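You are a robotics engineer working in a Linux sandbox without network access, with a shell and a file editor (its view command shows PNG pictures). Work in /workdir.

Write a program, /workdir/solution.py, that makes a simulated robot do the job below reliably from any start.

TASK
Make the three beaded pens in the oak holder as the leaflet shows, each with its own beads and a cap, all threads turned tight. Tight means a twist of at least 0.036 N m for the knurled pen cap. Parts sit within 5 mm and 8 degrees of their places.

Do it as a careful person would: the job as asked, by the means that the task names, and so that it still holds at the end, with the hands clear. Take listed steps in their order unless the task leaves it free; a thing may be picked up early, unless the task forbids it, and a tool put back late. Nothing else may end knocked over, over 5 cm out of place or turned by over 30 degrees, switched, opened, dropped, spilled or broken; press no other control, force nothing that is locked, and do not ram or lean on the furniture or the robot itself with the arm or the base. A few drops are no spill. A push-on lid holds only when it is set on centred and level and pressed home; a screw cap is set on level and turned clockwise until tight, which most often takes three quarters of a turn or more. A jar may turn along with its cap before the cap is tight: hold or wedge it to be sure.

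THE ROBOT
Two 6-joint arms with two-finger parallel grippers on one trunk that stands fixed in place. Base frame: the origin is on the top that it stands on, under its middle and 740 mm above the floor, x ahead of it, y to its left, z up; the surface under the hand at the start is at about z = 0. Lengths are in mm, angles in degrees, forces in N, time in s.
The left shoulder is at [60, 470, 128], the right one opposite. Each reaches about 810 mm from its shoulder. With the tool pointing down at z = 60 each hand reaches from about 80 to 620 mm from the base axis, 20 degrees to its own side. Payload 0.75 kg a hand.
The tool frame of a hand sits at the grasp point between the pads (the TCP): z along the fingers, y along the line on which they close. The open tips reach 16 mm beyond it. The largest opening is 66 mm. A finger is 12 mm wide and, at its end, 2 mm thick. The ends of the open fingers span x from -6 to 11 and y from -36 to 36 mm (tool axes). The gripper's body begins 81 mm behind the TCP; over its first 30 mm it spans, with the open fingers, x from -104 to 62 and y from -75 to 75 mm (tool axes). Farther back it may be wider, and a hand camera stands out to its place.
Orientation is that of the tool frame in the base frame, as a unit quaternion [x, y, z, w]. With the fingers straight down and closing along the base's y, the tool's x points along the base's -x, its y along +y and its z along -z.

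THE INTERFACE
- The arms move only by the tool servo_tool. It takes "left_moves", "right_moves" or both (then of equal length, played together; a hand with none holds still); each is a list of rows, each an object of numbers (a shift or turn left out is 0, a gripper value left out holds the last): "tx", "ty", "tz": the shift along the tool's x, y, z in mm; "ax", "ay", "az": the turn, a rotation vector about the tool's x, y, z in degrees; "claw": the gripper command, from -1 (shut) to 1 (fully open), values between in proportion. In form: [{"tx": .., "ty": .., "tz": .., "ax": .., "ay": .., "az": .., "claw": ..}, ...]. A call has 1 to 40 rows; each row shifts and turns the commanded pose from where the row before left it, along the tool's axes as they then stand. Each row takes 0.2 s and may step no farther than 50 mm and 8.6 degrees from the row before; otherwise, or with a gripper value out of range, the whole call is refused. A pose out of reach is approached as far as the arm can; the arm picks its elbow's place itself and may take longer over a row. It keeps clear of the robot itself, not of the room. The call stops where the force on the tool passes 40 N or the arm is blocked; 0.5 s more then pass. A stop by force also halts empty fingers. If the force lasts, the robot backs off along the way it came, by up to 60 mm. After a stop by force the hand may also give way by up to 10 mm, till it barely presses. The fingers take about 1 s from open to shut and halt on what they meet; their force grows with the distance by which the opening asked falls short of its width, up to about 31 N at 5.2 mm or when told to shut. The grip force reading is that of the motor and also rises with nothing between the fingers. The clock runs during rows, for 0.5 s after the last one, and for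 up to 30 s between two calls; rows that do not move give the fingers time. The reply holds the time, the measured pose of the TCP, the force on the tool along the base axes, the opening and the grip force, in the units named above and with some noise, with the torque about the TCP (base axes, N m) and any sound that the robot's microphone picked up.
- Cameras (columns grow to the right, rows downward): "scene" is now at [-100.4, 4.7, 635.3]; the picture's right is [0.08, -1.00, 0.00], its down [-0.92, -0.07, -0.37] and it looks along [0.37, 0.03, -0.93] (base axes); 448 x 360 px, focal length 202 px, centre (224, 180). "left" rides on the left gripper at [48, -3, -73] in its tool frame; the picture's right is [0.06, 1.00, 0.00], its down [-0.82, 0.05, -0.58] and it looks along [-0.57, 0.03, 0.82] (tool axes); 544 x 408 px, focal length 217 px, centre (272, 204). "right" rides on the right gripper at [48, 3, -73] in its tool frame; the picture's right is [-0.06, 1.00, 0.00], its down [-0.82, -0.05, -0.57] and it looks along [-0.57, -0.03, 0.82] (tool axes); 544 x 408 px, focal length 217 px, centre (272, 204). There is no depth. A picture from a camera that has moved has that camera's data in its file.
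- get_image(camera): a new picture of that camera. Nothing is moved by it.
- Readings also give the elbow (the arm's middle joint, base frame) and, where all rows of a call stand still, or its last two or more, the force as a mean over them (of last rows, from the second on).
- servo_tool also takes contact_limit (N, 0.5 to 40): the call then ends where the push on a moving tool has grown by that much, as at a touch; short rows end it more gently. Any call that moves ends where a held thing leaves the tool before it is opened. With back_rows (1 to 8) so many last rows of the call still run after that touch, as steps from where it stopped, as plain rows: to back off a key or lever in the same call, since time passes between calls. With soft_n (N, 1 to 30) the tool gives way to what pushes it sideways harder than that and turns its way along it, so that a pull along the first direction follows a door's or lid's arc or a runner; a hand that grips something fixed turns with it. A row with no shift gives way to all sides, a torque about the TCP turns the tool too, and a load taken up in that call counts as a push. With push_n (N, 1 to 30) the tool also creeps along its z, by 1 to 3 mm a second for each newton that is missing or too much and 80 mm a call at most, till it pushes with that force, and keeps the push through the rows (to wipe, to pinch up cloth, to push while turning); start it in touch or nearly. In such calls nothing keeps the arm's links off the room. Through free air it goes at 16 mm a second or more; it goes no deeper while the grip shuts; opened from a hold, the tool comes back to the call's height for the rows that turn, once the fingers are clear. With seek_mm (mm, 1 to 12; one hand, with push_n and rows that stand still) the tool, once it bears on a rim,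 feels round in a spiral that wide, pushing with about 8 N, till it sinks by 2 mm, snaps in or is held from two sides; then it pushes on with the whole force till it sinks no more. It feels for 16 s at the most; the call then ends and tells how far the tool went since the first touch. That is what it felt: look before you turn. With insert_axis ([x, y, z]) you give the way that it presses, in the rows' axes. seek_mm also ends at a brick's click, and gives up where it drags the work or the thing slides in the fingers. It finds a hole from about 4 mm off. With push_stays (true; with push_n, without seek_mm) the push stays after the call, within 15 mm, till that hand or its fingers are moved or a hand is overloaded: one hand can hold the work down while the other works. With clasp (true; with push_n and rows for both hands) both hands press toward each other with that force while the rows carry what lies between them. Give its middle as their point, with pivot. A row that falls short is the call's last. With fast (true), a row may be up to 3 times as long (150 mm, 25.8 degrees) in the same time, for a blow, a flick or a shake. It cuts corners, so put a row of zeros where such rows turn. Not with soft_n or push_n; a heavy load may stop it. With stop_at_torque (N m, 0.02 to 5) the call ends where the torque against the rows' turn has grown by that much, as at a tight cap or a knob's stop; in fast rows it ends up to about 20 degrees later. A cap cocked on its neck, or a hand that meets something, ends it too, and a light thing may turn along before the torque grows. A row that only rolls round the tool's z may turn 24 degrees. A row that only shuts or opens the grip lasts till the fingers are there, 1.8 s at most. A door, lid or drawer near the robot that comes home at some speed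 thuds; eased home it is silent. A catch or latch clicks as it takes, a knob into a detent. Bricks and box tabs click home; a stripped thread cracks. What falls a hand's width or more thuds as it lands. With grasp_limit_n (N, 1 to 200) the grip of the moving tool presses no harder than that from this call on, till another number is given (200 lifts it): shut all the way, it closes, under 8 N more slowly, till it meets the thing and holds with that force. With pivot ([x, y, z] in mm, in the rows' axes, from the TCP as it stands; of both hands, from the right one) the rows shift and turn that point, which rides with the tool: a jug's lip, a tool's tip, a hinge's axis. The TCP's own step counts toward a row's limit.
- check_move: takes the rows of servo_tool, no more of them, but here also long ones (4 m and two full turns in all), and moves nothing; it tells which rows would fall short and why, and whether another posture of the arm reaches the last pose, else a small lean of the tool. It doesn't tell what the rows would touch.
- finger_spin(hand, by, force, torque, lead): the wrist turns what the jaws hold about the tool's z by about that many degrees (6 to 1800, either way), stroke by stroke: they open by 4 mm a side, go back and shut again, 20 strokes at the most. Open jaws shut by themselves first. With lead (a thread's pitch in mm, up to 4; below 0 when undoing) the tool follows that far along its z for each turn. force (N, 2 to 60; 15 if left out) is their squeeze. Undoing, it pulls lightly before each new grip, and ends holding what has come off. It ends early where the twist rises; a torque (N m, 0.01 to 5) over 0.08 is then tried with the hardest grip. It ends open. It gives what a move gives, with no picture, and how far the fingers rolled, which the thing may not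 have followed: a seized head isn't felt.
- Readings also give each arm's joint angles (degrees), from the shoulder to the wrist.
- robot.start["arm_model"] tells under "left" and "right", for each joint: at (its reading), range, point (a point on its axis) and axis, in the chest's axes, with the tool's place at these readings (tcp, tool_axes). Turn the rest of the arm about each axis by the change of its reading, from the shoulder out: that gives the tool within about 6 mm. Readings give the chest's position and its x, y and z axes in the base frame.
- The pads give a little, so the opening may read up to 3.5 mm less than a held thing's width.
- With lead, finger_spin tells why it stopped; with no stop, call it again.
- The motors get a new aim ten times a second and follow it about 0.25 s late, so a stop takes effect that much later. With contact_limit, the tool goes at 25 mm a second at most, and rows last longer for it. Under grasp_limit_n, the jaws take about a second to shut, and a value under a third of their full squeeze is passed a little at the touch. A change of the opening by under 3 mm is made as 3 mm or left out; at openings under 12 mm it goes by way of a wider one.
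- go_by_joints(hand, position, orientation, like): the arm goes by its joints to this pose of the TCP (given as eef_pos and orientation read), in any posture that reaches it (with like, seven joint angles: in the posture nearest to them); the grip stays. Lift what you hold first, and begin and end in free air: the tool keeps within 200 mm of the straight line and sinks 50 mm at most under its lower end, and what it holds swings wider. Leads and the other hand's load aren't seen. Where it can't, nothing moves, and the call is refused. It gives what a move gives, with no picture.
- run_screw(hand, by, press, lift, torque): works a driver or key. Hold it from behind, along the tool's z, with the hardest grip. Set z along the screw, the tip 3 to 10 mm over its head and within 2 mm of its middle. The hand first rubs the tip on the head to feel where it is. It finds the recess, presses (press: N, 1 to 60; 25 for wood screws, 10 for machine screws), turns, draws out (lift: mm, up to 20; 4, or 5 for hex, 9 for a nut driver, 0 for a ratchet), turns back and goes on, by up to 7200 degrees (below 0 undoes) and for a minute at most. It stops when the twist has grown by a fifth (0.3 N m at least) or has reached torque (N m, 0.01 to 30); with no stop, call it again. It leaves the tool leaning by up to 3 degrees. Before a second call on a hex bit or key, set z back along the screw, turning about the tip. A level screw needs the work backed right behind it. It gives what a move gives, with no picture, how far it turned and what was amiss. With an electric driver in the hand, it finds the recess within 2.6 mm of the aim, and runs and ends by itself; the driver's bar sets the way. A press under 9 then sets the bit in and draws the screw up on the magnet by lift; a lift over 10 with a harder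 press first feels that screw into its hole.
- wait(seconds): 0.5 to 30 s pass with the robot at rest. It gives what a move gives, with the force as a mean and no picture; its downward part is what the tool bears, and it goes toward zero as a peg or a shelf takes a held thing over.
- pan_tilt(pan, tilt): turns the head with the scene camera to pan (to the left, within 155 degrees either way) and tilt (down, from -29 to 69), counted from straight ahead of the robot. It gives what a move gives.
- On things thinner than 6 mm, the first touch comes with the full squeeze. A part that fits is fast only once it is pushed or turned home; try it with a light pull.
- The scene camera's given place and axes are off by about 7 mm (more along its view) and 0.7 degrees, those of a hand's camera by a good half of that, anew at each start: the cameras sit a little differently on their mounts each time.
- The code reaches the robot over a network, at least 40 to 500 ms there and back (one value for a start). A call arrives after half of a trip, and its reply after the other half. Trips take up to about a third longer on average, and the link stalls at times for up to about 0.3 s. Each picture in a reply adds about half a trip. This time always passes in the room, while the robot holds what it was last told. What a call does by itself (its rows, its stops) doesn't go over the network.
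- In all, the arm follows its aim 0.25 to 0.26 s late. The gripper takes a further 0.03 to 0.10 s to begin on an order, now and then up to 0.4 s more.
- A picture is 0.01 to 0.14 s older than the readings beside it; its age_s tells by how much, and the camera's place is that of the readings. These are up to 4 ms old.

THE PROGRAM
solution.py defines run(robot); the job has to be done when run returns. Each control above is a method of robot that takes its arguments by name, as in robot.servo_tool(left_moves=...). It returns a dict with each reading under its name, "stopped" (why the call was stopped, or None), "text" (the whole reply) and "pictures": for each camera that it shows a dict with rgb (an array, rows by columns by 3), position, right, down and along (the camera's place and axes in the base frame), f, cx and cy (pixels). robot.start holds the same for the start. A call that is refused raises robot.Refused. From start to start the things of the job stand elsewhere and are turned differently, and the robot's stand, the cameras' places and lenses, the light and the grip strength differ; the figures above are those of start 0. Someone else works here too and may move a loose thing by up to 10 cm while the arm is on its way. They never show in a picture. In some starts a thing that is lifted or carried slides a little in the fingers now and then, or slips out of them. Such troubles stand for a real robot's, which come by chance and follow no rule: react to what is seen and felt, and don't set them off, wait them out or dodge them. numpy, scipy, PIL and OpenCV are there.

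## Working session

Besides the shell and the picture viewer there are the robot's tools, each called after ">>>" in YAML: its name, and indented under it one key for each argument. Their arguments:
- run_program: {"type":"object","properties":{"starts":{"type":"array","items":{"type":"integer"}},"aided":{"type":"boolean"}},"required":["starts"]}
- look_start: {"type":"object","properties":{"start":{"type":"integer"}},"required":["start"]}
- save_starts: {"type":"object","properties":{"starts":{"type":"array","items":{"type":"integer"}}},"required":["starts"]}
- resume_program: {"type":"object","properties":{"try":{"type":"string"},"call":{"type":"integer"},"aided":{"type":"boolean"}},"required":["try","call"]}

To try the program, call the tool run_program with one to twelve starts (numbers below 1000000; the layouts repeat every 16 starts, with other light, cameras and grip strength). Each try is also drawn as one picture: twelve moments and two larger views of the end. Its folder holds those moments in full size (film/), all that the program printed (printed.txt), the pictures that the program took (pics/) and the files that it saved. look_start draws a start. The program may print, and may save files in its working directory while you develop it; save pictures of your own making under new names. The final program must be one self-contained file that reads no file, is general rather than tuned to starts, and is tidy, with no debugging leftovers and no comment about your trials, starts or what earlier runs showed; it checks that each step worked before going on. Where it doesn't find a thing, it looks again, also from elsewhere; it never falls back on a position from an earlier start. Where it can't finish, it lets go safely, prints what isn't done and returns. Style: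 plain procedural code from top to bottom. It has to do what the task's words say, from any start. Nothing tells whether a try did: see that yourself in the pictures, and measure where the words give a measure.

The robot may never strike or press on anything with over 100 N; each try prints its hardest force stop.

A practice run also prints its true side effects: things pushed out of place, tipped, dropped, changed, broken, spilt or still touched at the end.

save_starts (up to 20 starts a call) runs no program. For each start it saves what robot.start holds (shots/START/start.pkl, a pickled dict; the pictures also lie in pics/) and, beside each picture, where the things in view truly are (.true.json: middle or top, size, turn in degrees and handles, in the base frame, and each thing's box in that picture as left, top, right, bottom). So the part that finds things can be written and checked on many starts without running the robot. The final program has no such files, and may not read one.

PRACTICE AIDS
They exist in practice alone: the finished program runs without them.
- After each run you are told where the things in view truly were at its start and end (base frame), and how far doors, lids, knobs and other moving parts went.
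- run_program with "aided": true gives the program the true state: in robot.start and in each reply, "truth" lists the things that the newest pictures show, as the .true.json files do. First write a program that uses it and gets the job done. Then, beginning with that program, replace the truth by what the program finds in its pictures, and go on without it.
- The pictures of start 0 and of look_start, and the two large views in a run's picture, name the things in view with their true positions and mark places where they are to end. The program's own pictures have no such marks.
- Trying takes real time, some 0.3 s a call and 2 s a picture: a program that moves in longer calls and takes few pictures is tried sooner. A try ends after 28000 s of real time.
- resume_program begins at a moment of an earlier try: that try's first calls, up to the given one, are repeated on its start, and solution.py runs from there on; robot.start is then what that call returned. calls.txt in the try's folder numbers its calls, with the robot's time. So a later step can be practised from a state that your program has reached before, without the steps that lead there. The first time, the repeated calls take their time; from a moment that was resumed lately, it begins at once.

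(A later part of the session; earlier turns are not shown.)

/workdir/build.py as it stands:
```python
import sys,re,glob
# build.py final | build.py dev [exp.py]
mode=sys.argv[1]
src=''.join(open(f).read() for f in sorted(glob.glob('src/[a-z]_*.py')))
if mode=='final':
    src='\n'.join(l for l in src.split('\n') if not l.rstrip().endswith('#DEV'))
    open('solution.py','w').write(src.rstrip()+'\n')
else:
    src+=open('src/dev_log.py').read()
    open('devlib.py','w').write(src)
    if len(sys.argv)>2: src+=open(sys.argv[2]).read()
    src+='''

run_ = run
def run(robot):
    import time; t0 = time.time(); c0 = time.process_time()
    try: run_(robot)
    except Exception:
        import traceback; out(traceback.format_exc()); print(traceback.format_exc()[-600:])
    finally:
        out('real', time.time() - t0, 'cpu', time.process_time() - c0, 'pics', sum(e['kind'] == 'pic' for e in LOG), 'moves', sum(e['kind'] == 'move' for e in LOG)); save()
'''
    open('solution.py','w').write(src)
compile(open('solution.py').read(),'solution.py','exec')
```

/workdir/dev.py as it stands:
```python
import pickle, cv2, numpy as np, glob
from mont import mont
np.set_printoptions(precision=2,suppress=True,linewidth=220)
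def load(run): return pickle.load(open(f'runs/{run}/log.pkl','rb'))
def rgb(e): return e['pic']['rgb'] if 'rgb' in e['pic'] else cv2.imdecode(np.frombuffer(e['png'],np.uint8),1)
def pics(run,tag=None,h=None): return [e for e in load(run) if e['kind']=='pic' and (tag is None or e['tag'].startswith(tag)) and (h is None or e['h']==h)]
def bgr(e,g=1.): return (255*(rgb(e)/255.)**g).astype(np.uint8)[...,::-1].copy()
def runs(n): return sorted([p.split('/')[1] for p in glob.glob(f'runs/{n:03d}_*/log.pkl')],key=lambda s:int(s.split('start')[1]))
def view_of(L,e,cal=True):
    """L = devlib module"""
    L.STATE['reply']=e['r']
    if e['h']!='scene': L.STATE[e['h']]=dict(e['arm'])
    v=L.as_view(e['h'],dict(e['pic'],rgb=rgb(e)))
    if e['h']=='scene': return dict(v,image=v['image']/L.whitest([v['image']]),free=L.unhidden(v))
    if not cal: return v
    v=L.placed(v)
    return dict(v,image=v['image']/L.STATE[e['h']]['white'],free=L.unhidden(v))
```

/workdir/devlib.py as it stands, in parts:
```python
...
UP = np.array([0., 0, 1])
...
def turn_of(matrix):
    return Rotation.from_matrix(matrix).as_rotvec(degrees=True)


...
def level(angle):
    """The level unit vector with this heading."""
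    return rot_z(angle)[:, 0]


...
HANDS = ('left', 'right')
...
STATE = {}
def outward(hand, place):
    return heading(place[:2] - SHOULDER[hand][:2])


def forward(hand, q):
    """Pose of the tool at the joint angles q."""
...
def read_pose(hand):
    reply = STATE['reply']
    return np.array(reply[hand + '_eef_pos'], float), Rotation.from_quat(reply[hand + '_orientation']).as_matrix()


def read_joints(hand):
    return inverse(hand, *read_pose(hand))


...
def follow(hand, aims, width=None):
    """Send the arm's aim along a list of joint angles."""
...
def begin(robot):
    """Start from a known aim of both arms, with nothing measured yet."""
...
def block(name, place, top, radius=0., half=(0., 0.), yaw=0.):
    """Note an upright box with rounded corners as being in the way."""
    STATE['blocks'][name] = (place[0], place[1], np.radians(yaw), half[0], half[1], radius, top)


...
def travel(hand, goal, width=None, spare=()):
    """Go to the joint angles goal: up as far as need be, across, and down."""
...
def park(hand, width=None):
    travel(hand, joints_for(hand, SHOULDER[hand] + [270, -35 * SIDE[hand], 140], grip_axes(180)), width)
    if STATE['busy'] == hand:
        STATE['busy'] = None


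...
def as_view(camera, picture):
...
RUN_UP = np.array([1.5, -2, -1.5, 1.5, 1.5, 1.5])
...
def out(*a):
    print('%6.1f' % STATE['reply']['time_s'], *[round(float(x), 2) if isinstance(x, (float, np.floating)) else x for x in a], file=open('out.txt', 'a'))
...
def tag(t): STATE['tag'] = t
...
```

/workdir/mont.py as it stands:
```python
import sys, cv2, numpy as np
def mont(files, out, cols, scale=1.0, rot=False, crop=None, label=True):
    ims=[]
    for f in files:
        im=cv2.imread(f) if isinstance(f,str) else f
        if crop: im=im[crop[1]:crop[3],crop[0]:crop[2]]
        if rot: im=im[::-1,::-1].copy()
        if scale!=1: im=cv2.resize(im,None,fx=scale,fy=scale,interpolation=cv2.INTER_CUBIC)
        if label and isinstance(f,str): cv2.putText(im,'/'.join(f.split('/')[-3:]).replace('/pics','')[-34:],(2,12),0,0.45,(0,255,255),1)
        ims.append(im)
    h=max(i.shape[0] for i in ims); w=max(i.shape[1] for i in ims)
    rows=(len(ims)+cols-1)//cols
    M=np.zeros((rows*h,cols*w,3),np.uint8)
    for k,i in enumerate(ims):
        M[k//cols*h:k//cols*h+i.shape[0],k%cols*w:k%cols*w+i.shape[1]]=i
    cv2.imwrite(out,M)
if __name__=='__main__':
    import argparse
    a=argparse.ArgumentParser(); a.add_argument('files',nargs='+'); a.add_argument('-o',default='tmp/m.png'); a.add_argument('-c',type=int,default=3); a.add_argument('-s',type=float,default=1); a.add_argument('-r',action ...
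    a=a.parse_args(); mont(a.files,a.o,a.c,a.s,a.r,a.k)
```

```bash
cd /workdir; cat > t10.py <<'EOF'
import sys
from dev import *
import devlib as L
log=load(sys.argv[1]); t0,t1=float(sys.argv[2]),float(sys.argv[3])
for e in log:
    if t0<=e['r']['time_s']<=t1 and e['h']!='scene':
        h=e['h']; L.STATE['reply']=e['r']; q=L.read_joints(h); j=np.array(e['r'][h+'_joint angles'])[[0,1,3,4,5,6]]
        if e['kind']=='move': print('%.1f'%e['r']['time_s'],h[0],'aim-q',e['aim']-q,'aim-j',e['aim']-j,np.array(e['r'][h+'_eef_pos']).tolist(),np.array(e['r'][h+'_orientation']).tolist(), 'D' if 'path' in e else '')
        else:
            L.STATE[h]=e['arm']; v=L.as_view(h,dict(e['pic'],rgb=np.zeros((2,2,3)))); print('   pic',q-v['joints'],j-v['joints'])
EOF
python t10.py 026_start13 1358 1392
```

```text
1359.2 r aim-q [-0.2  -1.68  0.28 -0.13 -0.26  0.19] aim-j [-0.2  -1.86  0.5  -0.12 -0.21  0.28] [434.0, 22.6, 177.0] [0.751, 0.608, 0.197, -0.164] D
1360.7 r aim-q [-0.69 -2.9   0.88  0.38 -0.3  -0.66] aim-j [-0.69 -2.97  1.03  0.4  -0.22 -0.54] [396.3, -1.6, 172.0] [0.695, 0.673, 0.181, -0.177] D
   pic [ 0.    0.03  0.02 -0.05  0.04  0.15] [ 0.    0.09 -0.14 -0.07 -0.04  0.04]
1362.8 r aim-q [-0.44 -0.98  0.39  0.37 -0.3  -0.56] aim-j [-0.4  -1.11  0.48  0.32 -0.27 -0.37] [431.4, -23.5, 178.0] [0.695, 0.672, 0.185, -0.176] D
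   pic [ 0.03 -0.11  0.12 -0.05 -0.11  0.14] [-0.01  0.01  0.03 -0.   -0.14 -0.05]
1365.0 r aim-q [-0.52 -1.69  0.24  0.27 -0.09 -0.29] aim-j [-0.49 -1.79  0.28  0.19  0.   -0.27] [465.2, -4.8, 182.5] [0.692, 0.674, 0.19, -0.175] D
   pic [ 0.02 -0.1   0.21  0.   -0.1  -0.09] [-0.02 -0.01  0.17  0.09 -0.19 -0.11]
1368.0 r aim-q [-0.54 -1.15 -0.1  -0.06  0.28 -0.24] aim-j [-0.52 -1.23 -0.05 -0.08  0.4  -0.06] [432.6, 21.2, 164.6] [0.694, 0.673, 0.184, -0.178] 
1369.9 r aim-q [-0.4  -1.21  0.54 -0.09 -0.12 -0.42] aim-j [-0.44 -1.34  0.73  0.   -0.15 -0.38] [434.2, 20.5, 169.3] [0.695, 0.672, 0.185, -0.178] 
1372.1 r aim-q [-0.74 -1.3   0.37  0.17  0.28 -0.64] aim-j [-0.72 -1.49  0.57  0.17  0.24 -0.53] [431.4, 23.1, 164.9] [0.694, 0.673, 0.184, -0.176] 
1374.3 r aim-q [-0.52 -1.19 -0.51 -0.06  0.05 -0.27] aim-j [-0.52 -1.27 -0.44 -0.11  0.06 -0.25] [431.9, 17.9, 161.8] [0.695, 0.674, 0.176, -0.178] 
1376.3 r aim-q [-0.52 -1.03  0.08  0.03 -0.15 -0.38] aim-j [-0.55 -1.18  0.22  0.   -0.11 -0.34] [433.1, 20.5, 169.4] [0.694, 0.673, 0.185, -0.177] 
1378.3 r aim-q [-0.37 -0.3  -1.06 -0.16  0.56  0.01] aim-j [-0.42 -0.43 -0.86 -0.13  0.5   0.  ] [433.1, 19.2, 168.2] [0.694, 0.673, 0.187, -0.178] 
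1380.3 r aim-q [-0.57 -1.57  0.75  0.07 -0.26 -0.7 ] aim-j [-0.59 -1.69  0.8   0.   -0.16 -0.65] [432.8, 23.1, 162.0] [0.697, 0.672, 0.178, -0.177] 
1382.3 r aim-q [-0.44 -1.6   1.05  0.08 -0.52 -0.59] aim-j [-0.46 -1.63  1.04  0.09 -0.3  -0.49] [435.0, 21.4, 166.5] [0.694, 0.673, 0.184, -0.177] 
1384.3 r aim-q [-0.13 -1.35  0.14 -0.3   0.27  0.07] aim-j [-0.16 -1.42  0.28 -0.27  0.34  0.09] [435.7, 20.2, 166.9] [0.693, 0.673, 0.189, -0.179] 
1385.7 r aim-q [ 0.03 -1.02 -0.25  0.14  0.17  0.27] aim-j [ 0.03 -1.18 -0.11  0.13  0.15  0.3 ] [435.8, 19.2, 161.2] [0.694, 0.674, 0.183, -0.176] 
1387.1 r aim-q [-0.02 -1.39  1.04  0.1  -0.33  0.03] aim-j [ 0.03 -1.51  1.09  0.03 -0.25  0.1 ] [436.7, 21.4, 161.1] [0.694, 0.674, 0.183, -0.177] 
   pic [ 0.05 -0.13  0.27 -0.01 -0.18 -0.02] [ 0.   -0.01  0.23  0.06 -0.26 -0.09]
1388.7 r aim-q [-0.23 -2.1   1.18  0.28 -0.57 -0.21] aim-j [-0.21 -2.15  1.12  0.27 -0.42 -0.11] [438.7, 22.4, 177.1] [0.695, 0.673, 0.183, -0.176] D
1390.3 r aim-q [ 0.19 -3.11  1.23 -0.27 -0.55  0.59] aim-j [ 0.15 -3.27  1.44 -0.24 -0.56  0.58] [393.9, 5.0, 171.7] [0.749, 0.611, 0.195, -0.164] D
   pic [-0.04  0.11 -0.18  0.08  0.02 -0.13] [ 0.01  0.28 -0.38  0.04  0.03 -0.12]
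```

```bash
cd /workdir; cp exp.py exp_full.py; cat > exp.py <<'EOF'


def run(robot):
    begin(robot); tag('cal')
    block('the unknown', [300, 0], 150, 900)
    for hand in HANDS:
        park(hand, 66)
    hand = 'right'
    R = RUN_UP
    profiles = dict(
        A=[.5, 1, 1, .65, .3, 0],
        B=[.5, 1, 1] + list(np.linspace(.9, 0, 10)),
        C=[1, 2, 3, 3, 3, 2.25, 1.5, .75, 0],
        D=[1, 2, 3, 3, 3] + list(3 * .7 ** np.arange(1, 12)) + [0],
        E=list(np.repeat(1.2 * (-.8) ** np.arange(14), 2)) + [0],
        F=list(1.2 * (-.88) ** np.arange(24)) + [0],
        G=[.5, 1, 1, 1, 1, 1, 1, 1, .65, .3, 0, 0, 0, 0],
        H=[.5, 1, 1, 1, 1, 1, 0, 0, 0],
    )
    for aim in (np.array([46.2, 37.1, 45.5, 20, 72, 135.7]), np.array([55.9, 12.4, 87, 21.9, 58.6, 127.7])):
        travel(hand, aim)
        for name, prof in profiles.items():
            Q, P, W = [], [], []
            for k in range(7):
                follow(hand, [aim + R * t for t in prof])
                q = read_joints(hand); p = read_pose(hand)[0]
                if k < 2:
                    STATE['reply'] = robot.wait(seconds=1.)
                    W.append(read_pose(hand)[0] - p)
                Q.append(aim - q); P.append(p)
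            rad = level(outward(hand, p)); B = np.array([rad, np.cross(UP, rad), UP])
            out(name, 'mean', np.mean(Q, 0), 'sd', np.std(Q, 0), 'sd r,t,z', (np.array(P) @ B.T).std(0), 'wait', *W)
        for j in (4, 3, 0, 1, 2):
            follow(hand, [aim + R * t for t in profiles['E']])
            q0 = read_joints(hand); p0 = read_pose(hand)[0]
            for s in list(np.arange(.1, 1.25, .1) * (2 if j in (1, 2) else 1)):
                follow(hand, [aim + s * np.eye(6)[j]])
                out('step', j, s, read_joints(hand) - q0, B @ (read_pose(hand)[0] - p0))
EOF
python build.py dev exp.py
```

```text
(no output)
```

>>> run_program:
  starts: [13,0]
  aided: true

```text
start 13: the program ran to its end; ended at 713 s after 280 calls; force stops 0; side effects: none; picture: runs/027_start13/film.png
truly, at the start (base frame, mm): oak pen holder middle [383.0, 60.0, 23.0], turned -36.0 degrees; pink pen blank middle [405.0, 220.0, 82.0], turned -90.0 degrees; purple round bead middle [448.0, -83.0, 9.0], turned 18.0 degrees; teal pen blank middle [405.0, 340.0, 82.0], turned -90.0 degrees; yellow cube bead middle [338.0, -107.0, 8.0], turned -7.0 degrees; black round bead middle [364.0, -262.0, 16.0], turned -118.0 degrees; purple pen blank middle [405.0, 280.0, 82.0], turned -90.0 degrees; green faceted bead middle [235.0, -360.0, 8.0], turned -153.0 degrees; pink round bead middle [397.0, -375.0, 8.0], turned -81.0 degrees; knurled pen cap middle [250.0, 290.0, 16.0], turned -71.0 degrees; brown round bead middle [345.0, -202.0, 16.0], turned -90.0 degrees; bead board middle [345.0, -230.0, 7.0], turned -90.0 degrees; brown round bead middle [275.0, -257.0, 16.0], turned -90.0 degrees; brown round bead middle [415.0, -257.0, 16.0],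 turned -90.0 degrees; pen blank board middle [345.0, 280.0, 23.0], turned -90.0 degrees; beaded pen leaflet middle [612.0, 29.0, 133.0], turned -87.0 degrees
truly, at the end (base frame, mm): oak pen holder middle [383.0, 60.0, 23.0], turned -36.0 degrees; pink pen blank middle [405.0, 220.0, 82.0], turned -90.0 degrees; orange faceted bead middle [177.0, -347.0, 8.0], turned -53.0 degrees; teal pen blank middle [405.0, 340.0, 82.0], turned -90.0 degrees; yellow cube bead middle [338.0, -107.0, 8.0], turned -7.0 degrees; red faceted bead middle [179.0, -307.0, 8.0], turned -166.0 degrees; black round bead middle [364.0, -262.0, 16.0], turned -118.0 degrees; purple pen blank middle [405.0, 280.0, 82.0], turned -90.0 degrees; blue cube bead middle [461.0, -275.0, 16.0], turned 140.0 degrees; knurled pen cap middle [250.0, 290.0, 16.0], turned -71.0 degrees; brown round bead middle [345.0, -202.0, 16.0], turned -90.0 degrees; bead board middle [345.0, -230.0, 7.0], turned -90.0 degrees; brown round bead middle [275.0, -257.0, 16.0], turned -90.0 degrees; yellow tie-dyed t-shirt middle [306.0, 571.0, 34.0], its own corners (two of the hem, then the upper outer ends) [[385.0, 579.0, 2.0], [314.0, 568.0, 1.0], [257.0, 669.0, 1.0], [360.0, 495.0, 1.0]], the middle of its top edge [218.0, 595.0, 8.0], 20% lying open; brown round bead middle [415.0, -257.0, 16.0], turned -90.0 degrees; pen blank board middle [345.0, 280.0, 23.0], turned -90.0 degrees

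start 0: the program ran to its end; ended at 762 s after 280 calls; force stops 0; side effects: none; picture: runs/027_start0/film.png
truly, at the start (base frame, mm): oak pen holder middle [284.0, -17.0, 23.0], turned -175.0 degrees; pink pen blank middle [363.0, 225.0, 82.0], turned -94.0 degrees; purple round bead middle [323.0, -270.0, 16.0], turned 143.0 degrees; white cube bead middle [396.0, -215.0, 16.0], turned -116.0 degrees; orange faceted bead middle [182.0, -293.0, 16.0], turned 152.0 degrees; teal pen blank middle [370.0, 345.0, 82.0], turned -94.0 degrees; yellow cube bead middle [422.0, -310.0, 16.0], turned -155.0 degrees; black round bead middle [377.0, -176.0, 16.0], turned -142.0 degrees; purple pen blank middle [367.0, 285.0, 82.0], turned -94.0 degrees; pink round bead middle [258.0, -182.0, 16.0], turned 67.0 degrees; blue cube bead middle [264.0, -127.0, 16.0], turned 49.0 degrees; brown round bead middle [305.0, -196.0, 16.0], turned -90.0 degrees; bead board middle [305.0, -224.0, 7.0], turned -90.0 degrees; brown round bead middle [375.0, -252.0, 16.0], turned -90.0 degrees; brown round bead middle [235.0, -251.0, 16.0], turned -90.0 degrees; pen blank board middle [307.0, 289.0, 23.0], turned -94.0 degrees
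truly, at the end (base frame, mm): oak pen holder middle [284.0, -17.0, 23.0], turned -175.0 degrees; pink pen blank middle [363.0, 225.0, 82.0], turned -94.0 degrees; purple round bead middle [323.0, -270.0, 16.0], turned 143.0 degrees; white cube bead middle [396.0, -215.0, 16.0], turned -116.0 degrees; orange faceted bead middle [182.0, -293.0, 16.0], turned 152.0 degrees; teal pen blank middle [370.0, 345.0, 82.0], turned -94.0 degrees; yellow cube bead middle [422.0, -310.0, 16.0], turned -155.0 degrees; red faceted bead middle [194.0, -210.0, 16.0], turned -154.0 degrees; black round bead middle [377.0, -176.0, 16.0], turned -142.0 degrees; purple pen blank middle [367.0, 285.0, 82.0], turned -94.0 degrees; green faceted bead middle [182.0, -150.0, 16.0], turned 147.0 degrees; pink round bead middle [258.0, -182.0, 16.0], turned 67.0 degrees; blue cube bead middle [264.0, -127.0, 16.0], turned 49.0 degrees; brown round bead middle [305.0, -196.0, 16.0], turned -90.0 degrees; bead board middle [305.0, -224.0, 7.0], turned -90.0 degrees; brown round bead middle [235.0, -251.0, 16.0], turned -90.0 degrees
```

```bash
cd /workdir; for s in 13 0; do grep -v "step" runs/027_start$s/out.txt | cut -c8-220; done; grep step runs/027_start13/out.txt | head -60 | cut -c8-120
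```

```text
A mean [-0.11 -0.51 -0.32 -0.13 -0.09 -0.04] sd [0.13 0.3  0.58 0.13 0.38 0.26] sd r,t,z [0.73 1.17 1.05] wait [ 0.4 -0.1 -0.3] [ 0.6 -0.4 -0.8]
B mean [-0.14 -0.33 -0.84 -0.04  0.2   0.09] sd [0.1  0.13 0.32 0.09 0.14 0.11] sd r,t,z [0.6  0.82 2.01] wait [ 0.1 -0.2 -0.5] [ 0.7 -0.6 -1.9]
C mean [-0.06 -0.5  -0.13  0.08 -0.28 -0.11] sd [0.16 0.35 0.6  0.21 0.33 0.29] sd r,t,z [0.89 1.25 1.16] wait [ 0.  -0.3 -1. ] [ 1.  -1.  -1.3]
D mean [-0.06 -0.72 -0.09  0.08 -0.22  0.05] sd [0.08 0.34 0.63 0.17 0.36 0.11] sd r,t,z [1.07 0.65 1.28] wait [ 0.1 -0.4 -1.2] [ 0.2  0.  -0.1]
E mean [ 0.2  -1.64  0.29  0.27 -0.55  0.23] sd [0.1  0.28 0.48 0.13 0.46 0.1 ] sd r,t,z [0.71 1.03 3.06] wait [0.  0.  0.1] [0.  0.1 0.3]
F mean [ 0.2  -1.85  0.22  0.4  -0.2   0.25] sd [0.05 0.17 0.39 0.16 0.22 0.17] sd r,t,z [0.54 0.5  3.57] wait [0.1 0.  0.5] [-0.1  0.  -0.1]
G mean [-0.11 -1.26  0.74  0.18 -0.32  0.16] sd [0.07 0.41 0.75 0.17 0.48 0.21] sd r,t,z [0.83 0.38 1.95] wait [ 0.2 -0.1 -0.4] [ 0.4  0.1 -0.9]
H mean [-0.05 -0.75 -0.02  0.26  0.04  0.31] sd [0.04 0.5  0.69 0.18 0.42 0.1 ] sd r,t,z [0.97 0.64 2.12] wait [ 0.1 -0.1 -0.5] [ 0.2 -0.1 -0.3]
A mean [ 0.03 -0.46 -0.54  0.02  0.45  0.75] sd [0.08 0.15 0.27 0.18 0.19 0.16] sd r,t,z [1.17 0.45 0.55] wait [ 0.1 -0.2 -0.5] [ 0.1 -0.5 -0.9]
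B mean [ 0.11 -0.3  -0.74  0.17  0.47  0.71] sd [0.14 0.14 0.12 0.16 0.12 0.27] sd r,t,z [0.45 0.89 0.86] wait [ 1.1 -0.2 -1.6] [ 0.1 -0.1 -0.3]
C mean [ 0.29 -0.28 -0.62  0.06  0.27  0.85] sd [0.14 0.26 0.31 0.22 0.1  0.29] sd r,t,z [1.42 0.72 0.89] wait [ 0.3 -0.6 -1.3] [ 0.2  0.  -1. ]
D mean [ 0.09 -0.61 -0.51  0.27  0.12  0.94] sd [0.09 0.09 0.16 0.17 0.23 0.16] sd r,t,z [0.84 0.46 1.17] wait [ 0.2 -0.1 -0.3] [0.2 0.  0. ]
E mean [ 0.41 -1.28 -0.85  0.43  0.46  1.02] sd [0.07 0.19 0.35 0.15 0.32 0.2 ] sd r,t,z [0.86 0.74 1.77] wait [-0.1 -0.2  0. ] [0. 0. 0.]
F mean [ 0.42 -1.18 -0.83  0.51  0.61  0.81] sd [0.08 0.21 0.15 0.12 0.1  0.13] sd r,t,z [0.88 0.61 1.25] wait [0.1 0.1 0.1] [ 0.  -0.1  0. ]
G mean [-0.05 -0.51 -0.26  0.61  0.43  0.44] sd [0.13 0.12 0.18 0.21 0.2  0.19] sd r,t,z [0.56 0.71 0.73] wait [ 0.  -0.2 -0.5] [ 0.  -0.6 -1.6]
H mean [ 0.17 -0.35 -0.67  0.28  0.72  0.69] sd [0.11 0.16 0.29 0.06 0.19 0.17] sd r,t,z [0.93 0.87 0.92] wait [ 0.1 -0.2 -0.5] [ 0.1 -0.2 -0.5]
real 185.15 cpu 0.81 pics 0 moves 246
A mean [-0.11 -0.38 -0.62 -0.1   0.1  -0.02] sd [0.06 0.06 0.17 0.16 0.19 0.14] sd r,t,z [0.15 0.61 0.48] wait [ 0.2 -0.2 -0.8] [-0.2 -0.2 -0.6]
B mean [-0.08 -0.18 -1.06 -0.03  0.28  0.18] sd [0.09 0.08 0.17 0.16 0.11 0.12] sd r,t,z [0.52 0.53 1.82] wait [-0.1 -0.8 -4.8] [ 0.4 -0.4 -2. ]
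C mean [ 0.11 -0.04 -0.99 -0.04  0.17  0.18] sd [0.07 0.16 0.29 0.15 0.18 0.27] sd r,t,z [0.41 0.45 0.42] wait [ 0.3  0.  -0.7] [-0.1 -0.2 -0.8]
D mean [-0.03 -0.49 -0.38  0.05  0.05  0.09] sd [0.06 0.2  0.4  0.09 0.27 0.07] sd r,t,z [0.38 0.5  0.63] wait [-0.1  0.  -0.8] [ 0.3  0.  -0.9]
E mean [ 0.26 -1.64  0.07  0.25 -0.42  0.25] sd [0.07 0.11 0.36 0.11 0.44 0.14] sd r,t,z [0.62 0.85 1.87] wait [-0.1  0.   0.1] [ 0.  -0.1 -0.1]
F mean [ 0.2  -1.62 -0.04  0.37 -0.19  0.21] sd [0.04 0.18 0.15 0.09 0.16 0.14] sd r,t,z [0.29 0.15 1.94] wait [0.  0.1 0.2] [0. 0. 0.]
G mean [-0.06 -1.15  0.48  0.19 -0.13  0.36] sd [0.05 0.17 0.36 0.11 0.21 0.14] sd r,t,z [0.46 0.63 1.15] wait [ 0.1  0.  -0.2] [-0.2 -0.1 -0.6]
H mean [ 0.13 -0.98  0.28  0.14  0.03  0.38] sd [0.05 0.18 0.32 0.11 0.24 0.12] sd r,t,z [0.3  0.35 0.85] wait [ 0.  -0.1 -0.7] [ 0.2 -0.1 -0.8]
A mean [ 0.17 -0.49 -0.55 -0.01  0.42  0.69] sd [0.08 0.08 0.15 0.16 0.17 0.17] sd r,t,z [0.19 0.38 0.21] wait [ 0.2 -0.3 -0.6] [ 0.1 -0.2 -0.7]
B mean [ 0.25 -0.27 -0.77  0.1   0.45  0.85] sd [0.07 0.08 0.11 0.22 0.2  0.21] sd r,t,z [0.32 0.48 0.69] wait [ 0.2 -0.1 -0.4] [-0.1 -0.4 -1.4]
C mean [ 0.24 -0.17 -0.64  0.14  0.19  0.73] sd [0.07 0.08 0.14 0.22 0.12 0.25] sd r,t,z [0.33 0.33 0.53] wait [ 0.3 -0.2 -0.6] [ 0.3  0.1 -0.5]
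D mean [ 0.21 -0.41 -0.7   0.13  0.43  1.  ] sd [0.08 0.08 0.14 0.19 0.21 0.16] sd r,t,z [0.37 0.29 0.51] wait [ 0.2 -0.4 -0.7] [ 0.6 -0.4 -1.1]
E mean [ 0.44 -1.23 -0.79  0.29  0.37  1.07] sd [0.05 0.16 0.17 0.16 0.17 0.24] sd r,t,z [1.28 0.34 0.79] wait [0.2 0.3 0.2] [0.1 0.2 0.4]
F mean [ 0.4  -1.13 -0.7   0.48  0.5   0.71] sd [0.06 0.07 0.06 0.13 0.17 0.12] sd r,t,z [0.41 0.45 0.63] wait [0.  0.  0.1] [ 0.  -0.1 -0.1]
G mean [ 0.01 -0.55 -0.41  0.5   0.41  0.49] sd [0.09 0.07 0.14 0.13 0.16 0.11] sd r,t,z [0.31 0.81 0.67] wait [ 0.1 -0.2 -0.4] [ 0.  -0.3 -0.5]
H mean [ 0.11 -0.41 -0.62  0.4   0.62  0.54] sd [0.05 0.12 0.14 0.09 0.14 0.06] sd r,t,z [0.48 0.45 0.41] wait [ 0.   0.2 -0.6] [ 0.  -0.1 -0.5]
real 199.04 cpu 0.81 pics 0 moves 246
step 4 0.1 [ 0.01 -0.02  0.02 -0.04 -0.11  0.08] [ 0.28 -0.04  0.2 ]
step 4 0.2 [ 0.01 -0.02 -0.01 -0.04 -0.09  0.09] [ 0.28 -0.04  0.3 ]
step 4 0.3 [ 0.01  0.02 -0.12 -0.13  0.12 -0.02] [-0.1 -0.2  0.3]
step 4 0.4 [ 0.02 -0.13  0.07 -0.13  0.08 -0.02] [-0.58 -0.07  0.7 ]
step 4 0.5 [ 0.03 -0.21  0.19 -0.13 -0.22  0.01] [-0.02 -0.14  1.1 ]
step 4 0.6 [ 0.01 -0.16 -0.34 -0.33  0.83  0.28] [-1.97 -0.39  2.5 ]
step 4 0.7 [ 0.03 -0.13 -0.74 -0.37  1.06  0.41] [-1.68 -0.28  4.4 ]
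step 4 0.8 [ 0.08 -0.1  -0.83 -0.51  1.1   0.49] [-1.6  -0.22  4.5 ]
step 4 0.9 [ 0.04 -0.07 -0.86 -0.38  1.01  0.42] [-1.18 -0.28  4.7 ]
step 4 1.0 [ 0.09 -0.07 -0.9  -0.52  0.91  0.48] [-0.82 -0.25  4.9 ]
step 4 1.1 [ 0.06 -0.05 -0.89 -0.39  0.9   0.42] [-0.74 -0.19  4.8 ]
step 4 1.2 [ 0.05 -0.14 -0.7  -0.38  1.27  0.38] [-2.48  0.1   4.  ]
step 3 0.1 [-0.01  0.03 -0.09 -0.    0.06  0.01] [ 0.06 -0.08  0.2 ]
step 3 0.2 [-0.01  0.08 -0.2  -0.01  0.12  0.04] [ 0.2 -0.1  0.3]
step 3 0.3 [ 0.03  0.05 -0.19 -0.18  0.1   0.26] [ 0.18 -0.24  0.4 ]
step 3 0.4 [-0.04  0.13 -0.11  0.6  -0.42  0.07] [1.84 1.05 0.6 ]
step 3 0.5 [-0.04  0.16 -0.02  0.58 -0.39  0.06] [ 1.56  1.08 -0.4 ]
step 3 0.6 [-0.05  0.14  0.02  0.58 -0.41  0.04] [ 1.49  1.02 -0.4 ]
step 3 0.7 [-0.04  0.11  0.06  0.58 -0.43  0.04] [ 1.42  1.1  -0.4 ]
step 3 0.8 [-0.04  0.11  0.06  0.58 -0.43  0.04] [ 1.42  1.1  -0.4 ]
step 3 0.9 [-0.01  0.04  0.19  0.57 -0.51  0.14] [ 1.32  1.4  -0.3 ]
step 3 1.0 [-0.01  0.04  0.19  0.57 -0.51  0.14] [ 1.32  1.4  -0.3 ]
step 3 1.1 [-0.01  0.04  0.19  0.57 -0.51  0.14] [ 1.32  1.4  -0.3 ]
step 3 1.2 [-0.    0.19 -0.05  1.02 -0.58  0.17] [2.34 2.69 0.2 ]
step 0 0.1 [-0.01 -0.02  0.04  0.01 -0.02 -0.01] [-0.08 -0.06  0.  ]
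step 0 0.2 [ 0.   -0.01  0.09  0.01  0.04 -0.  ] [-0.34  0.12 -0.5 ]
step 0 0.3 [ 0.09 -0.19  0.42  0.02 -0.22 -0.16] [-0.51  0.99 -0.4 ]
step 0 0.4 [ 0.24 -0.08  0.15 -0.17 -0.01  0.07] [-0.45  2.05 -0.3 ]
step 0 0.5 [ 0.31 -0.12  0.29 -0.04 -0.09 -0.06] [-0.51  3.27 -0.5 ]
step 0 0.6 [ 0.48 -0.25  0.49 -0.18 -0.19 -0.07] [-0.83  4.67 -0.5 ]
step 0 0.7 [ 0.56 -0.31  0.6  -0.2  -0.24 -0.1 ] [-1.02  5.41 -0.6 ]
step 0 0.8 [ 0.56 -0.3   0.59 -0.18 -0.24 -0.18] [-1.    5.55 -0.5 ]
step 0 0.9 [ 0.62 -0.19  0.91 -0.07 -0.45 -0.17] [-1.03  6.41 -3.5 ]
step 0 1.0 [ 0.63 -0.26  1.04 -0.06 -0.5  -0.18] [-1.24  6.5  -3.5 ]
step 0 1.1 [ 0.81 -0.26  1.2  -0.12 -0.71 -0.06] [-1.02  8.19 -4.3 ]
step 0 1.2 [ 0.93 -0.43  1.61  0.01 -0.95 -0.2 ] [-1.44  9.88 -4.7 ]
step 1 0.2 [ 0.03  0.   -0.03 -0.01  0.01  0.04] [0.04 0.28 0.1 ]
step 1 0.4 [ 0.03  0.15 -0.34 -0.04  0.27  0.12] [0.12 0.34 0.2 ]
step 1 0.6 [ 0.04  0.14 -0.33 -0.16  0.27  0.14] [0.08 0.06 0.1 ]
step 1 0.8 [ 0.04  0.53 -0.63 -0.15  0.66  0.11] [-0.04  0.22 -2.6 ]
step 1 1.0 [ 0.09  0.51 -0.48 -0.07  0.02  0.26] [ 1.57  0.58 -2.4 ]
step 1 1.2 [ 0.07  0.81 -0.76  0.06  0.37  0.2 ] [ 1.47  0.88 -4.1 ]
step 1 1.4 [ 0.09  0.83 -0.59  0.07  0.3   0.17] [ 1.28  1.12 -5.3 ]
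step 1 1.6 [ 0.08  1.63 -1.24 -0.06  1.    0.2 ] [  1.33   0.9  -10.6 ]
step 1 1.8 [ 0.09  1.64 -0.93  0.09  0.31  0.18] [  2.77   1.   -11.7 ]
step 1 2.0 [ 0.08  1.9  -0.94 -0.04  0.9   0.16] [  1.05   0.94 -15.4 ]
step 1 2.2 [ 0.03  2.05 -1.19  0.12  0.65  0.07] [  2.65   0.66 -14.9 ]
step 1 2.4 [ 0.07  2.08 -0.71 -0.02  0.25  0.22] [  2.63   0.52 -17.9 ]
step 2 0.2 [-0.01  0.12 -0.26  0.02  0.02 -0.07] [ 0.7  -0.09  0.4 ]
step 2 0.4 [-0.    0.07 -0.06  0.12 -0.01 -0.02] [ 0.26  0.32 -0.2 ]
step 2 0.6 [-0.03 -0.12  0.08 -0.    0.49  0.07] [-1.84  0.09  0.1 ]
step 2 0.8 [-0.01  0.1  -0.34 -0.06  0.57  0.22] [-0.86 -0.03  0.4 ]
step 2 1.0 [-0.06  0.06  0.94  0.03 -0.18  0.07] [-1.83 -0.41 -6.6 ]
step 2 1.2 [-0.02  0.04  0.99  0.27  0.25 -0.02] [-3.28  1.13 -7.  ]
step 2 1.4 [-0.01  0.08  1.16  0.03 -0.19  0.08] [-2.32  0.23 -8.2 ]
step 2 1.6 [ 0.02 -0.05  2.24  0.05 -0.32  0.08] [ -4.95   0.85 -13.7 ]
step 2 1.8 [ 0.02 -0.03  2.06  0.07 -0.14 -0.03] [ -5.01   0.93 -12.9 ]
step 2 2.0 [ 0.04 -0.    1.23 -0.14  0.5   0.27] [-4.83  0.69 -8.8 ]
step 2 2.2 [ 0.03  0.08  1.29 -0.12  0.25  0.18] [-4.15  0.46 -9.8 ]
step 2 2.4 [ 0.03  0.03  1.78 -0.23  0.39  0.23] [ -6.01   0.41 -12.7 ]
```

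```bash
cd /workdir; cat > t11.py <<'EOF'
import sys
from dev import *
import devlib as L
log=[e for e in load(sys.argv[1]) if e['kind']=='move' and e['h']=='right']
for i,e in enumerate(log):
    if int(sys.argv[2])<=i<int(sys.argv[3]):
        h=e['h']; L.STATE['reply']=e['r']; q=L.read_joints(h); p,R=L.read_pose(h); pa,Ra=L.forward(h,e['aim'])
        rad=L.level(L.outward(h,p)); B=np.array([rad,np.cross(L.UP,rad),L.UP])
        print(i,'%.1f'%e['r']['time_s'],'aim-q',e['aim']-q,'dp',B@(pa-p),'dR',B@L.turn_of(Ra@R.T),'F',B@e['r'][h+'_ft_force'],'T',B@e['r'][h+'_torque'])
EOF
python t11.py 027_start0 0 60
```

```text
0 9.8 aim-q [-0.48 -1.05  0.09  0.19 -0.2  -0.61] dp [-2.14 -1.62  4.54] dR [ 0.18 -1.16  0.15] F [7.38 1.66 4.5 ] T [ 0.05  0.02 -0.06]
1 15.0 aim-q [ 0.3  -0.3  -1.4   0.15 -0.31  0.62] dp [ 3.67  3.15 13.18] dR [ 0.24 -1.83 -0.31] F [-16.58   1.31  -4.4 ] T [-0.11  0.08  0.1 ]
2 17.1 aim-q [-0.1  -0.48 -0.32 -0.3  -0.2   0.01] dp [ 0.74 -2.19  7.13] dR [-0.39 -0.94 -0.22] F [ 2.28 -0.01  3.2 ] T [ 0.13  0.14 -0.05]
3 21.3 aim-q [-0.23 -0.39 -0.57  0.    0.03 -0.25] dp [ 0.76 -2.55  7.93] dR [-0.21 -1.   -0.01] F [-0.68  0.23  3.2 ] T [0.1  0.12 0.06]
4 25.3 aim-q [-0.11 -0.42 -0.67 -0.22  0.19  0.13] dp [ 0.44 -1.79  8.43] dR [-0.26 -0.85 -0.17] F [-2.77  1.15  2.4 ] T [ 0.1  -0.06 -0.08]
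5 27.5 aim-q [-0.08 -0.36 -0.71  0.05  0.19 -0.05] dp [ 0.65 -0.75  8.33] dR [-0.08 -0.91  0.03] F [ 2.4  -0.17  3.8 ] T [0.12 0.13 0.03]
6 29.6 aim-q [-0.01 -0.39 -0.52 -0.28 -0.07 -0.18] dp [ 0.89 -1.07  7.43] dR [-0.46 -0.99  0.09] F [ 2.12 -0.13  4.3 ] T [ 0.11  0.11 -0.02]
7 32.0 aim-q [-0.1  -0.27 -0.92 -0.08  0.42  0.01] dp [ 0.51 -1.23  8.33] dR [-0.18 -0.78  0.03] F [-2.57  1.05  1.8 ] T [ 0.06 -0.07 -0.1 ]
8 34.2 aim-q [-0.15 -0.33 -0.6   0.13  0.14  0.18] dp [ 0.59 -1.17  7.53] dR [ 0.12 -0.77 -0.24] F [0.58 0.07 4.1 ] T [ 0.11  0.05 -0.02]
9 37.7 aim-q [-0.13 -0.17 -1.21 -0.12  0.46  0.19] dp [ 1.16 -1.74  9.03] dR [-0.15 -0.87 -0.15] F [-7.76  1.73  0.  ] T [ 0.01 -0.08 -0.15]
10 43.3 aim-q [-0.2  -0.15 -0.89  0.18  0.28 -0.  ] dp [ 1.04 -1.58  7.33] dR [ 0.08 -0.79 -0.08] F [1.57 0.58 4.  ] T [ 0.08  0.16 -0.06]
11 48.9 aim-q [-0.2  -0.12 -0.97  0.25  0.3   0.18] dp [ 1.21 -1.32  7.63] dR [ 0.23 -0.78 -0.21] F [-1.84  1.24  2.9 ] T [ 0.1  -0.08 -0.11]
12 52.5 aim-q [-0.05 -0.16 -1.04 -0.1   0.31  0.04] dp [ 1.27 -0.9   8.13] dR [-0.19 -0.89  0.01] F [-0.24  0.32  3.2 ] T [0.09 0.12 0.03]
13 56.0 aim-q [-0.05 -0.15 -0.91 -0.15  0.25  0.27] dp [ 1.11 -1.02  7.13] dR [-0.13 -0.73 -0.21] F [2.02 0.17 4.4 ] T [ 0.09  0.18 -0.04]
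14 59.6 aim-q [-0.03 -0.16 -1.04 -0.03  0.26  0.22] dp [ 1.4  -0.42  8.23] dR [-0.04 -0.88 -0.13] F [ 3.29 -0.49  4.3 ] T [ 0.07  0.16 -0.06]
15 63.4 aim-q [ 0.07 -0.37 -1.4  -0.21  0.06  0.4 ] dp [ 2.64 -0.22 12.83] dR [-0.22 -1.56 -0.27] F [-16.8    2.44  -5.1 ] T [ 0.06 -0.07 -0.07]
16 66.1 aim-q [ 0.24  0.06 -1.05 -0.12  0.09  0.42] dp [2.2  1.98 6.13] dR [-0.02 -0.77 -0.11] F [ 2.54 -0.17  3.1 ] T [ 0.15  0.12 -0.02]
17 70.8 aim-q [ 0.13 -0.19 -0.81 -0.07  0.13  0.32] dp [1.24 1.1  7.13] dR [-0.03 -0.77 -0.11] F [ 2.54 -0.18  3.9 ] T [ 0.12  0.13 -0.02]
18 75.5 aim-q [ 0.14  0.26 -1.61 -0.26  0.57  0.57] dp [2.25 0.62 6.83] dR [-0.11 -0.62 -0.19] F [ 1.37 -0.46  4.1 ] T [ 0.1   0.15 -0.01]
19 78.3 aim-q [ 0.13 -0.16 -0.7  -0.17 -0.01  0.28] dp [1.41 0.73 6.13] dR [-0.14 -0.76 -0.13] F [1.99 0.53 4.  ] T [ 0.11  0.15 -0.03]
20 81.2 aim-q [ 0.06 -0.25 -0.7   0.03  0.05 -0.12] dp [1.19 0.68 7.23] dR [-0.12 -0.93  0.19] F [ 3.17 -0.33  3.7 ] T [ 0.12  0.13 -0.01]
21 84.0 aim-q [ 0.05 -0.03 -1.01  0.14  0.13 -0.11] dp [1.92 0.87 6.93] dR [-0.01 -0.95  0.21] F [1.74 0.21 3.9 ] T [ 0.14  0.12 -0.02]
22 86.8 aim-q [ 0.02  0.03 -1.06  0.16  0.25 -0.13] dp [1.75 0.61 6.53] dR [ 0.01 -0.84  0.23] F [1.6  0.23 4.2 ] T [0.16 0.16 0.  ]
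23 91.2 aim-q [-0.11 -0.25 -0.84  0.02  0.3   0.12] dp [ 0.75 -1.05  7.83] dR [-0.03 -0.77 -0.11] F [-1.91  0.68  2.4 ] T [ 0.09 -0.04 -0.1 ]
24 97.4 aim-q [-0.07 -0.13 -1.06  0.03  0.55 -0.03] dp [ 0.6  -0.53  7.73] dR [-0.08 -0.68  0.15] F [3.66 0.17 4.2 ] T [ 0.04  0.14 -0.02]
25 103.7 aim-q [-0.08 -0.5  -0.24  0.27 -0.07  0.08] dp [ 0.24 -0.05  7.33] dR [ 0.22 -0.81 -0.14] F [2.36 0.05 3.9 ] T [0.05 0.11 0.07]
26 108.0 aim-q [-0.07 -0.61 -0.28  0.02 -0.05  0.15] dp [ 0.09 -0.68  8.43] dR [-0.01 -0.89 -0.2 ] F [-3.81  0.35  1.5 ] T [ 0.11  0.05 -0.02]
27 112.4 aim-q [ 0.05 -0.69 -0.08 -0.01 -0.16  0.14] dp [-0.13  0.42  8.13] dR [-0.04 -0.88 -0.13] F [3.45 0.77 4.1 ] T [-0.01  0.19 -0.04]
28 116.8 aim-q [ 0.   -0.59 -0.36 -0.01  0.12  0.18] dp [-0.24  0.08  8.43] dR [-0.03 -0.77 -0.11] F [-6.56  1.62 -0.5 ] T [ 0.05 -0.08 -0.05]
29 121.2 aim-q [ 0.03 -0.68  0.18  0.03 -0.3   0.04] dp [-0.29  0.3   6.53] dR [-0.03 -0.77 -0.11] F [-0.89  0.83  2.6 ] T [ 0.03 -0.05  0.05]
30 128.6 aim-q [ 0.37 -1.46 -0.41  0.37  0.15  0.08] dp [-1.05  5.3  18.53] dR [ 0.22 -1.74  0.39] F [ 6.75 -0.16  0.9 ] T [-0.06 -0.07 -0.05]
31 137.9 aim-q [ 0.27 -1.65  0.62  0.17 -0.8   0.19] dp [-0.79  3.21 14.83] dR [ 0.09 -1.74 -0.14] F [ 2.04 -0.18  0.1 ] T [ 0.   -0.11 -0.03]
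32 147.2 aim-q [ 0.25 -1.66 -0.27  0.26  0.1   0.14] dp [-1.44  3.71 19.63] dR [ 0.13 -1.81  0.19] F [ 1.19  0.42 -1.1 ] T [-0.07 -0.14  0.  ]
33 154.5 aim-q [ 0.27 -1.58 -0.25  0.2  -0.05  0.46] dp [-0.96  3.58 18.83] dR [ 0.2  -1.76 -0.12] F [ 4.18 -0.15 -0.6 ] T [-0.03 -0.12 -0.01]
34 161.9 aim-q [ 0.11 -1.86  0.12  0.42 -0.56  0.17] dp [-0.47  2.32 20.23] dR [ 0.27 -2.25 -0.18] F [ 2.97  0.42 -0.1 ] T [-0.08  0.   -0.04]
35 169.2 aim-q [ 0.26 -1.55  0.38  0.27 -1.03  0.23] dp [ 0.63  3.18 15.73] dR [ 0.19 -2.09 -0.26] F [-14.76   1.67  -5.4 ] T [ 0.03 -0.14  0.08]
36 176.7 aim-q [ 0.28 -1.69  0.32  0.09 -0.74  0.45] dp [-0.3   3.08 17.03] dR [ 0.1  -1.94 -0.34] F [-9.24  0.14 -3.8 ] T [-0.01 -0.03  0.02]
37 183.7 aim-q [ 0.27 -1.63 -0.14  0.23 -0.22  0.33] dp [-0.74  3.63 18.93] dR [ 0.18 -1.9  -0.06] F [ 7.69 -0.58  2.1 ] T [0.01 0.15 0.02]
38 192.6 aim-q [ 0.2  -1.53  0.21  0.39 -0.5   0.2 ] dp [-0.57  3.25 16.13] dR [ 0.31 -1.77 -0.09] F [ 7.68 -0.09  1.8 ] T [-0.    0.16  0.04]
39 201.5 aim-q [ 0.22 -1.46 -0.04  0.29 -0.07  0.08] dp [-1.27  3.34 16.23] dR [ 0.16 -1.56  0.16] F [ 5.73 -0.34  1.4 ] T [-0.05  0.08 -0.01]
40 208.4 aim-q [ 0.2  -1.92  0.05  0.4  -0.29  0.08] dp [-1.19  3.4  21.03] dR [ 0.22 -2.16  0.08] F [ 2.14  0.02 -1.1 ] T [0.03 0.09 0.01]
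41 215.4 aim-q [ 0.18 -1.49 -0.02  0.35 -0.1   0.37] dp [-1.23  3.12 16.53] dR [ 0.35 -1.53 -0.13] F [ 1.98 -0.74  0.1 ] T [ 0.02  0.01 -0.04]
42 222.3 aim-q [ 0.2  -1.46 -0.31  0.34  0.03  0.38] dp [-0.91  3.37 18.03] dR [ 0.33 -1.67 -0.07] F [-7.67  1.36 -3.4 ] T [-0.01 -0.07 -0.02]
43 229.3 aim-q [ 0.13 -1.88  0.    0.55 -0.16  0.02] dp [-1.43  3.22 20.83] dR [ 0.35 -2.06  0.12] F [-5.64 -0.09 -3.6 ] T [ 0.   -0.09  0.  ]
44 233.0 aim-q [-0.16 -0.94 -0.18  0.2   0.15  0.44] dp [-1.09 -0.95 11.23] dR [ 0.28 -0.87 -0.47] F [-9.95  0.79 -1.5 ] T [ 0.11 -0.09 -0.1 ]
45 238.8 aim-q [-0.01 -1.02  0.37  0.03 -0.12  0.56] dp [-1.67  0.12  8.63] dR [ 0.21 -0.61 -0.53] F [1.17 0.78 3.9 ] T [ 0.16  0.14 -0.05]
46 244.5 aim-q [-0.08 -0.98  0.31  0.1   0.09  0.28] dp [-2.14 -0.25  8.43] dR [ 0.16 -0.52 -0.27] F [1.43 0.6  3.8 ] T [ 0.08  0.16 -0.02]
47 248.2 aim-q [-0.09 -1.39  1.13  0.29 -0.55  0.06] dp [-2.46  0.01  8.43] dR [ 0.26 -0.79 -0.29] F [-0.82 -0.25  2.2 ] T [0.08 0.15 0.01]
48 251.9 aim-q [-0.04 -1.35  0.54  0.06 -0.16  0.39] dp [-2.32 -0.01 11.13] dR [ 0.14 -0.85 -0.41] F [ 5.17 -0.8   4.3 ] T [ 0.14  0.16 -0.03]
49 255.7 aim-q [-0.03 -1.24  0.61  0.31 -0.25  0.4 ] dp [-2.02  0.73  9.83] dR [ 0.41 -0.78 -0.42] F [-1.05  0.7   1.8 ] T [ 0.08  0.01 -0.03]
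50 259.5 aim-q [-0.01 -1.16  0.6   0.31 -0.07  0.37] dp [-2.46  1.14  8.83] dR [ 0.41 -0.55 -0.3 ] F [2.74 0.23 3.4 ] T [0.07 0.09 0.08]
51 262.2 aim-q [ 0.13 -0.94  0.44  0.14 -0.17  0.49] dp [-1.58  1.96  7.53] dR [ 0.3  -0.54 -0.33] F [ 2.4  -0.16  3.  ] T [0.12 0.13 0.01]
52 266.9 aim-q [ 0.16 -0.97  0.09  0.01  0.23  0.42] dp [-2.06  2.09  9.43] dR [ 0.12 -0.54 -0.12] F [3.66 0.19 3.3 ] T [ 0.04  0.19 -0.04]
53 271.6 aim-q [ 0.08 -1.17  0.4   0.2  -0.09  0.24] dp [-1.97  1.65 10.23] dR [ 0.22 -0.81 -0.14] F [-6.88  0.86 -1.2 ] T [ 0.07 -0.11 -0.09]
54 274.4 aim-q [ 0.07 -0.74 -0.2   0.16  0.4   0.44] dp [-1.63  1.54  8.83] dR [ 0.28 -0.45 -0.15] F [ 1.25 -0.3   3.9 ] T [0.13 0.15 0.01]
55 277.1 aim-q [ 0.11 -1.29  0.88  0.34 -0.33  0.16] dp [-2.45  2.42  8.83] dR [ 0.35 -0.72 -0.09] F [ 0.76 -0.17  3.9 ] T [ 0.09  0.16 -0.01]
56 279.9 aim-q [ 0.13 -0.81  0.09  0.15  0.18  0.42] dp [-1.7   2.11  8.03] dR [ 0.28 -0.45 -0.15] F [ 1.17 -0.36  3.4 ] T [ 0.11  0.16 -0.02]
57 282.6 aim-q [ 0.23 -0.91  0.24  0.   -0.02  0.49] dp [-1.57  2.59  8.13] dR [ 0.15 -0.55 -0.2 ] F [ 2.13 -0.62  4.5 ] T [ 0.08  0.14 -0.01]
58 290.0 aim-q [ 0.32 -1.69 -0.05  0.26 -0.21  0.71] dp [-1.02  4.3  18.93] dR [ 0.38 -1.76 -0.33] F [-8.    0.97 -3.7 ] T [ 0.   -0.11 -0.04]
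59 291.1 aim-q [ 0.27 -1.51 -0.33  0.39  0.15  0.63] dp [-1.27  4.29 18.59] dR [ 0.48 -1.56 -0.17] F [-9.68  0.67 -3.9 ] T [-0.01 -0.11  0.03]
```

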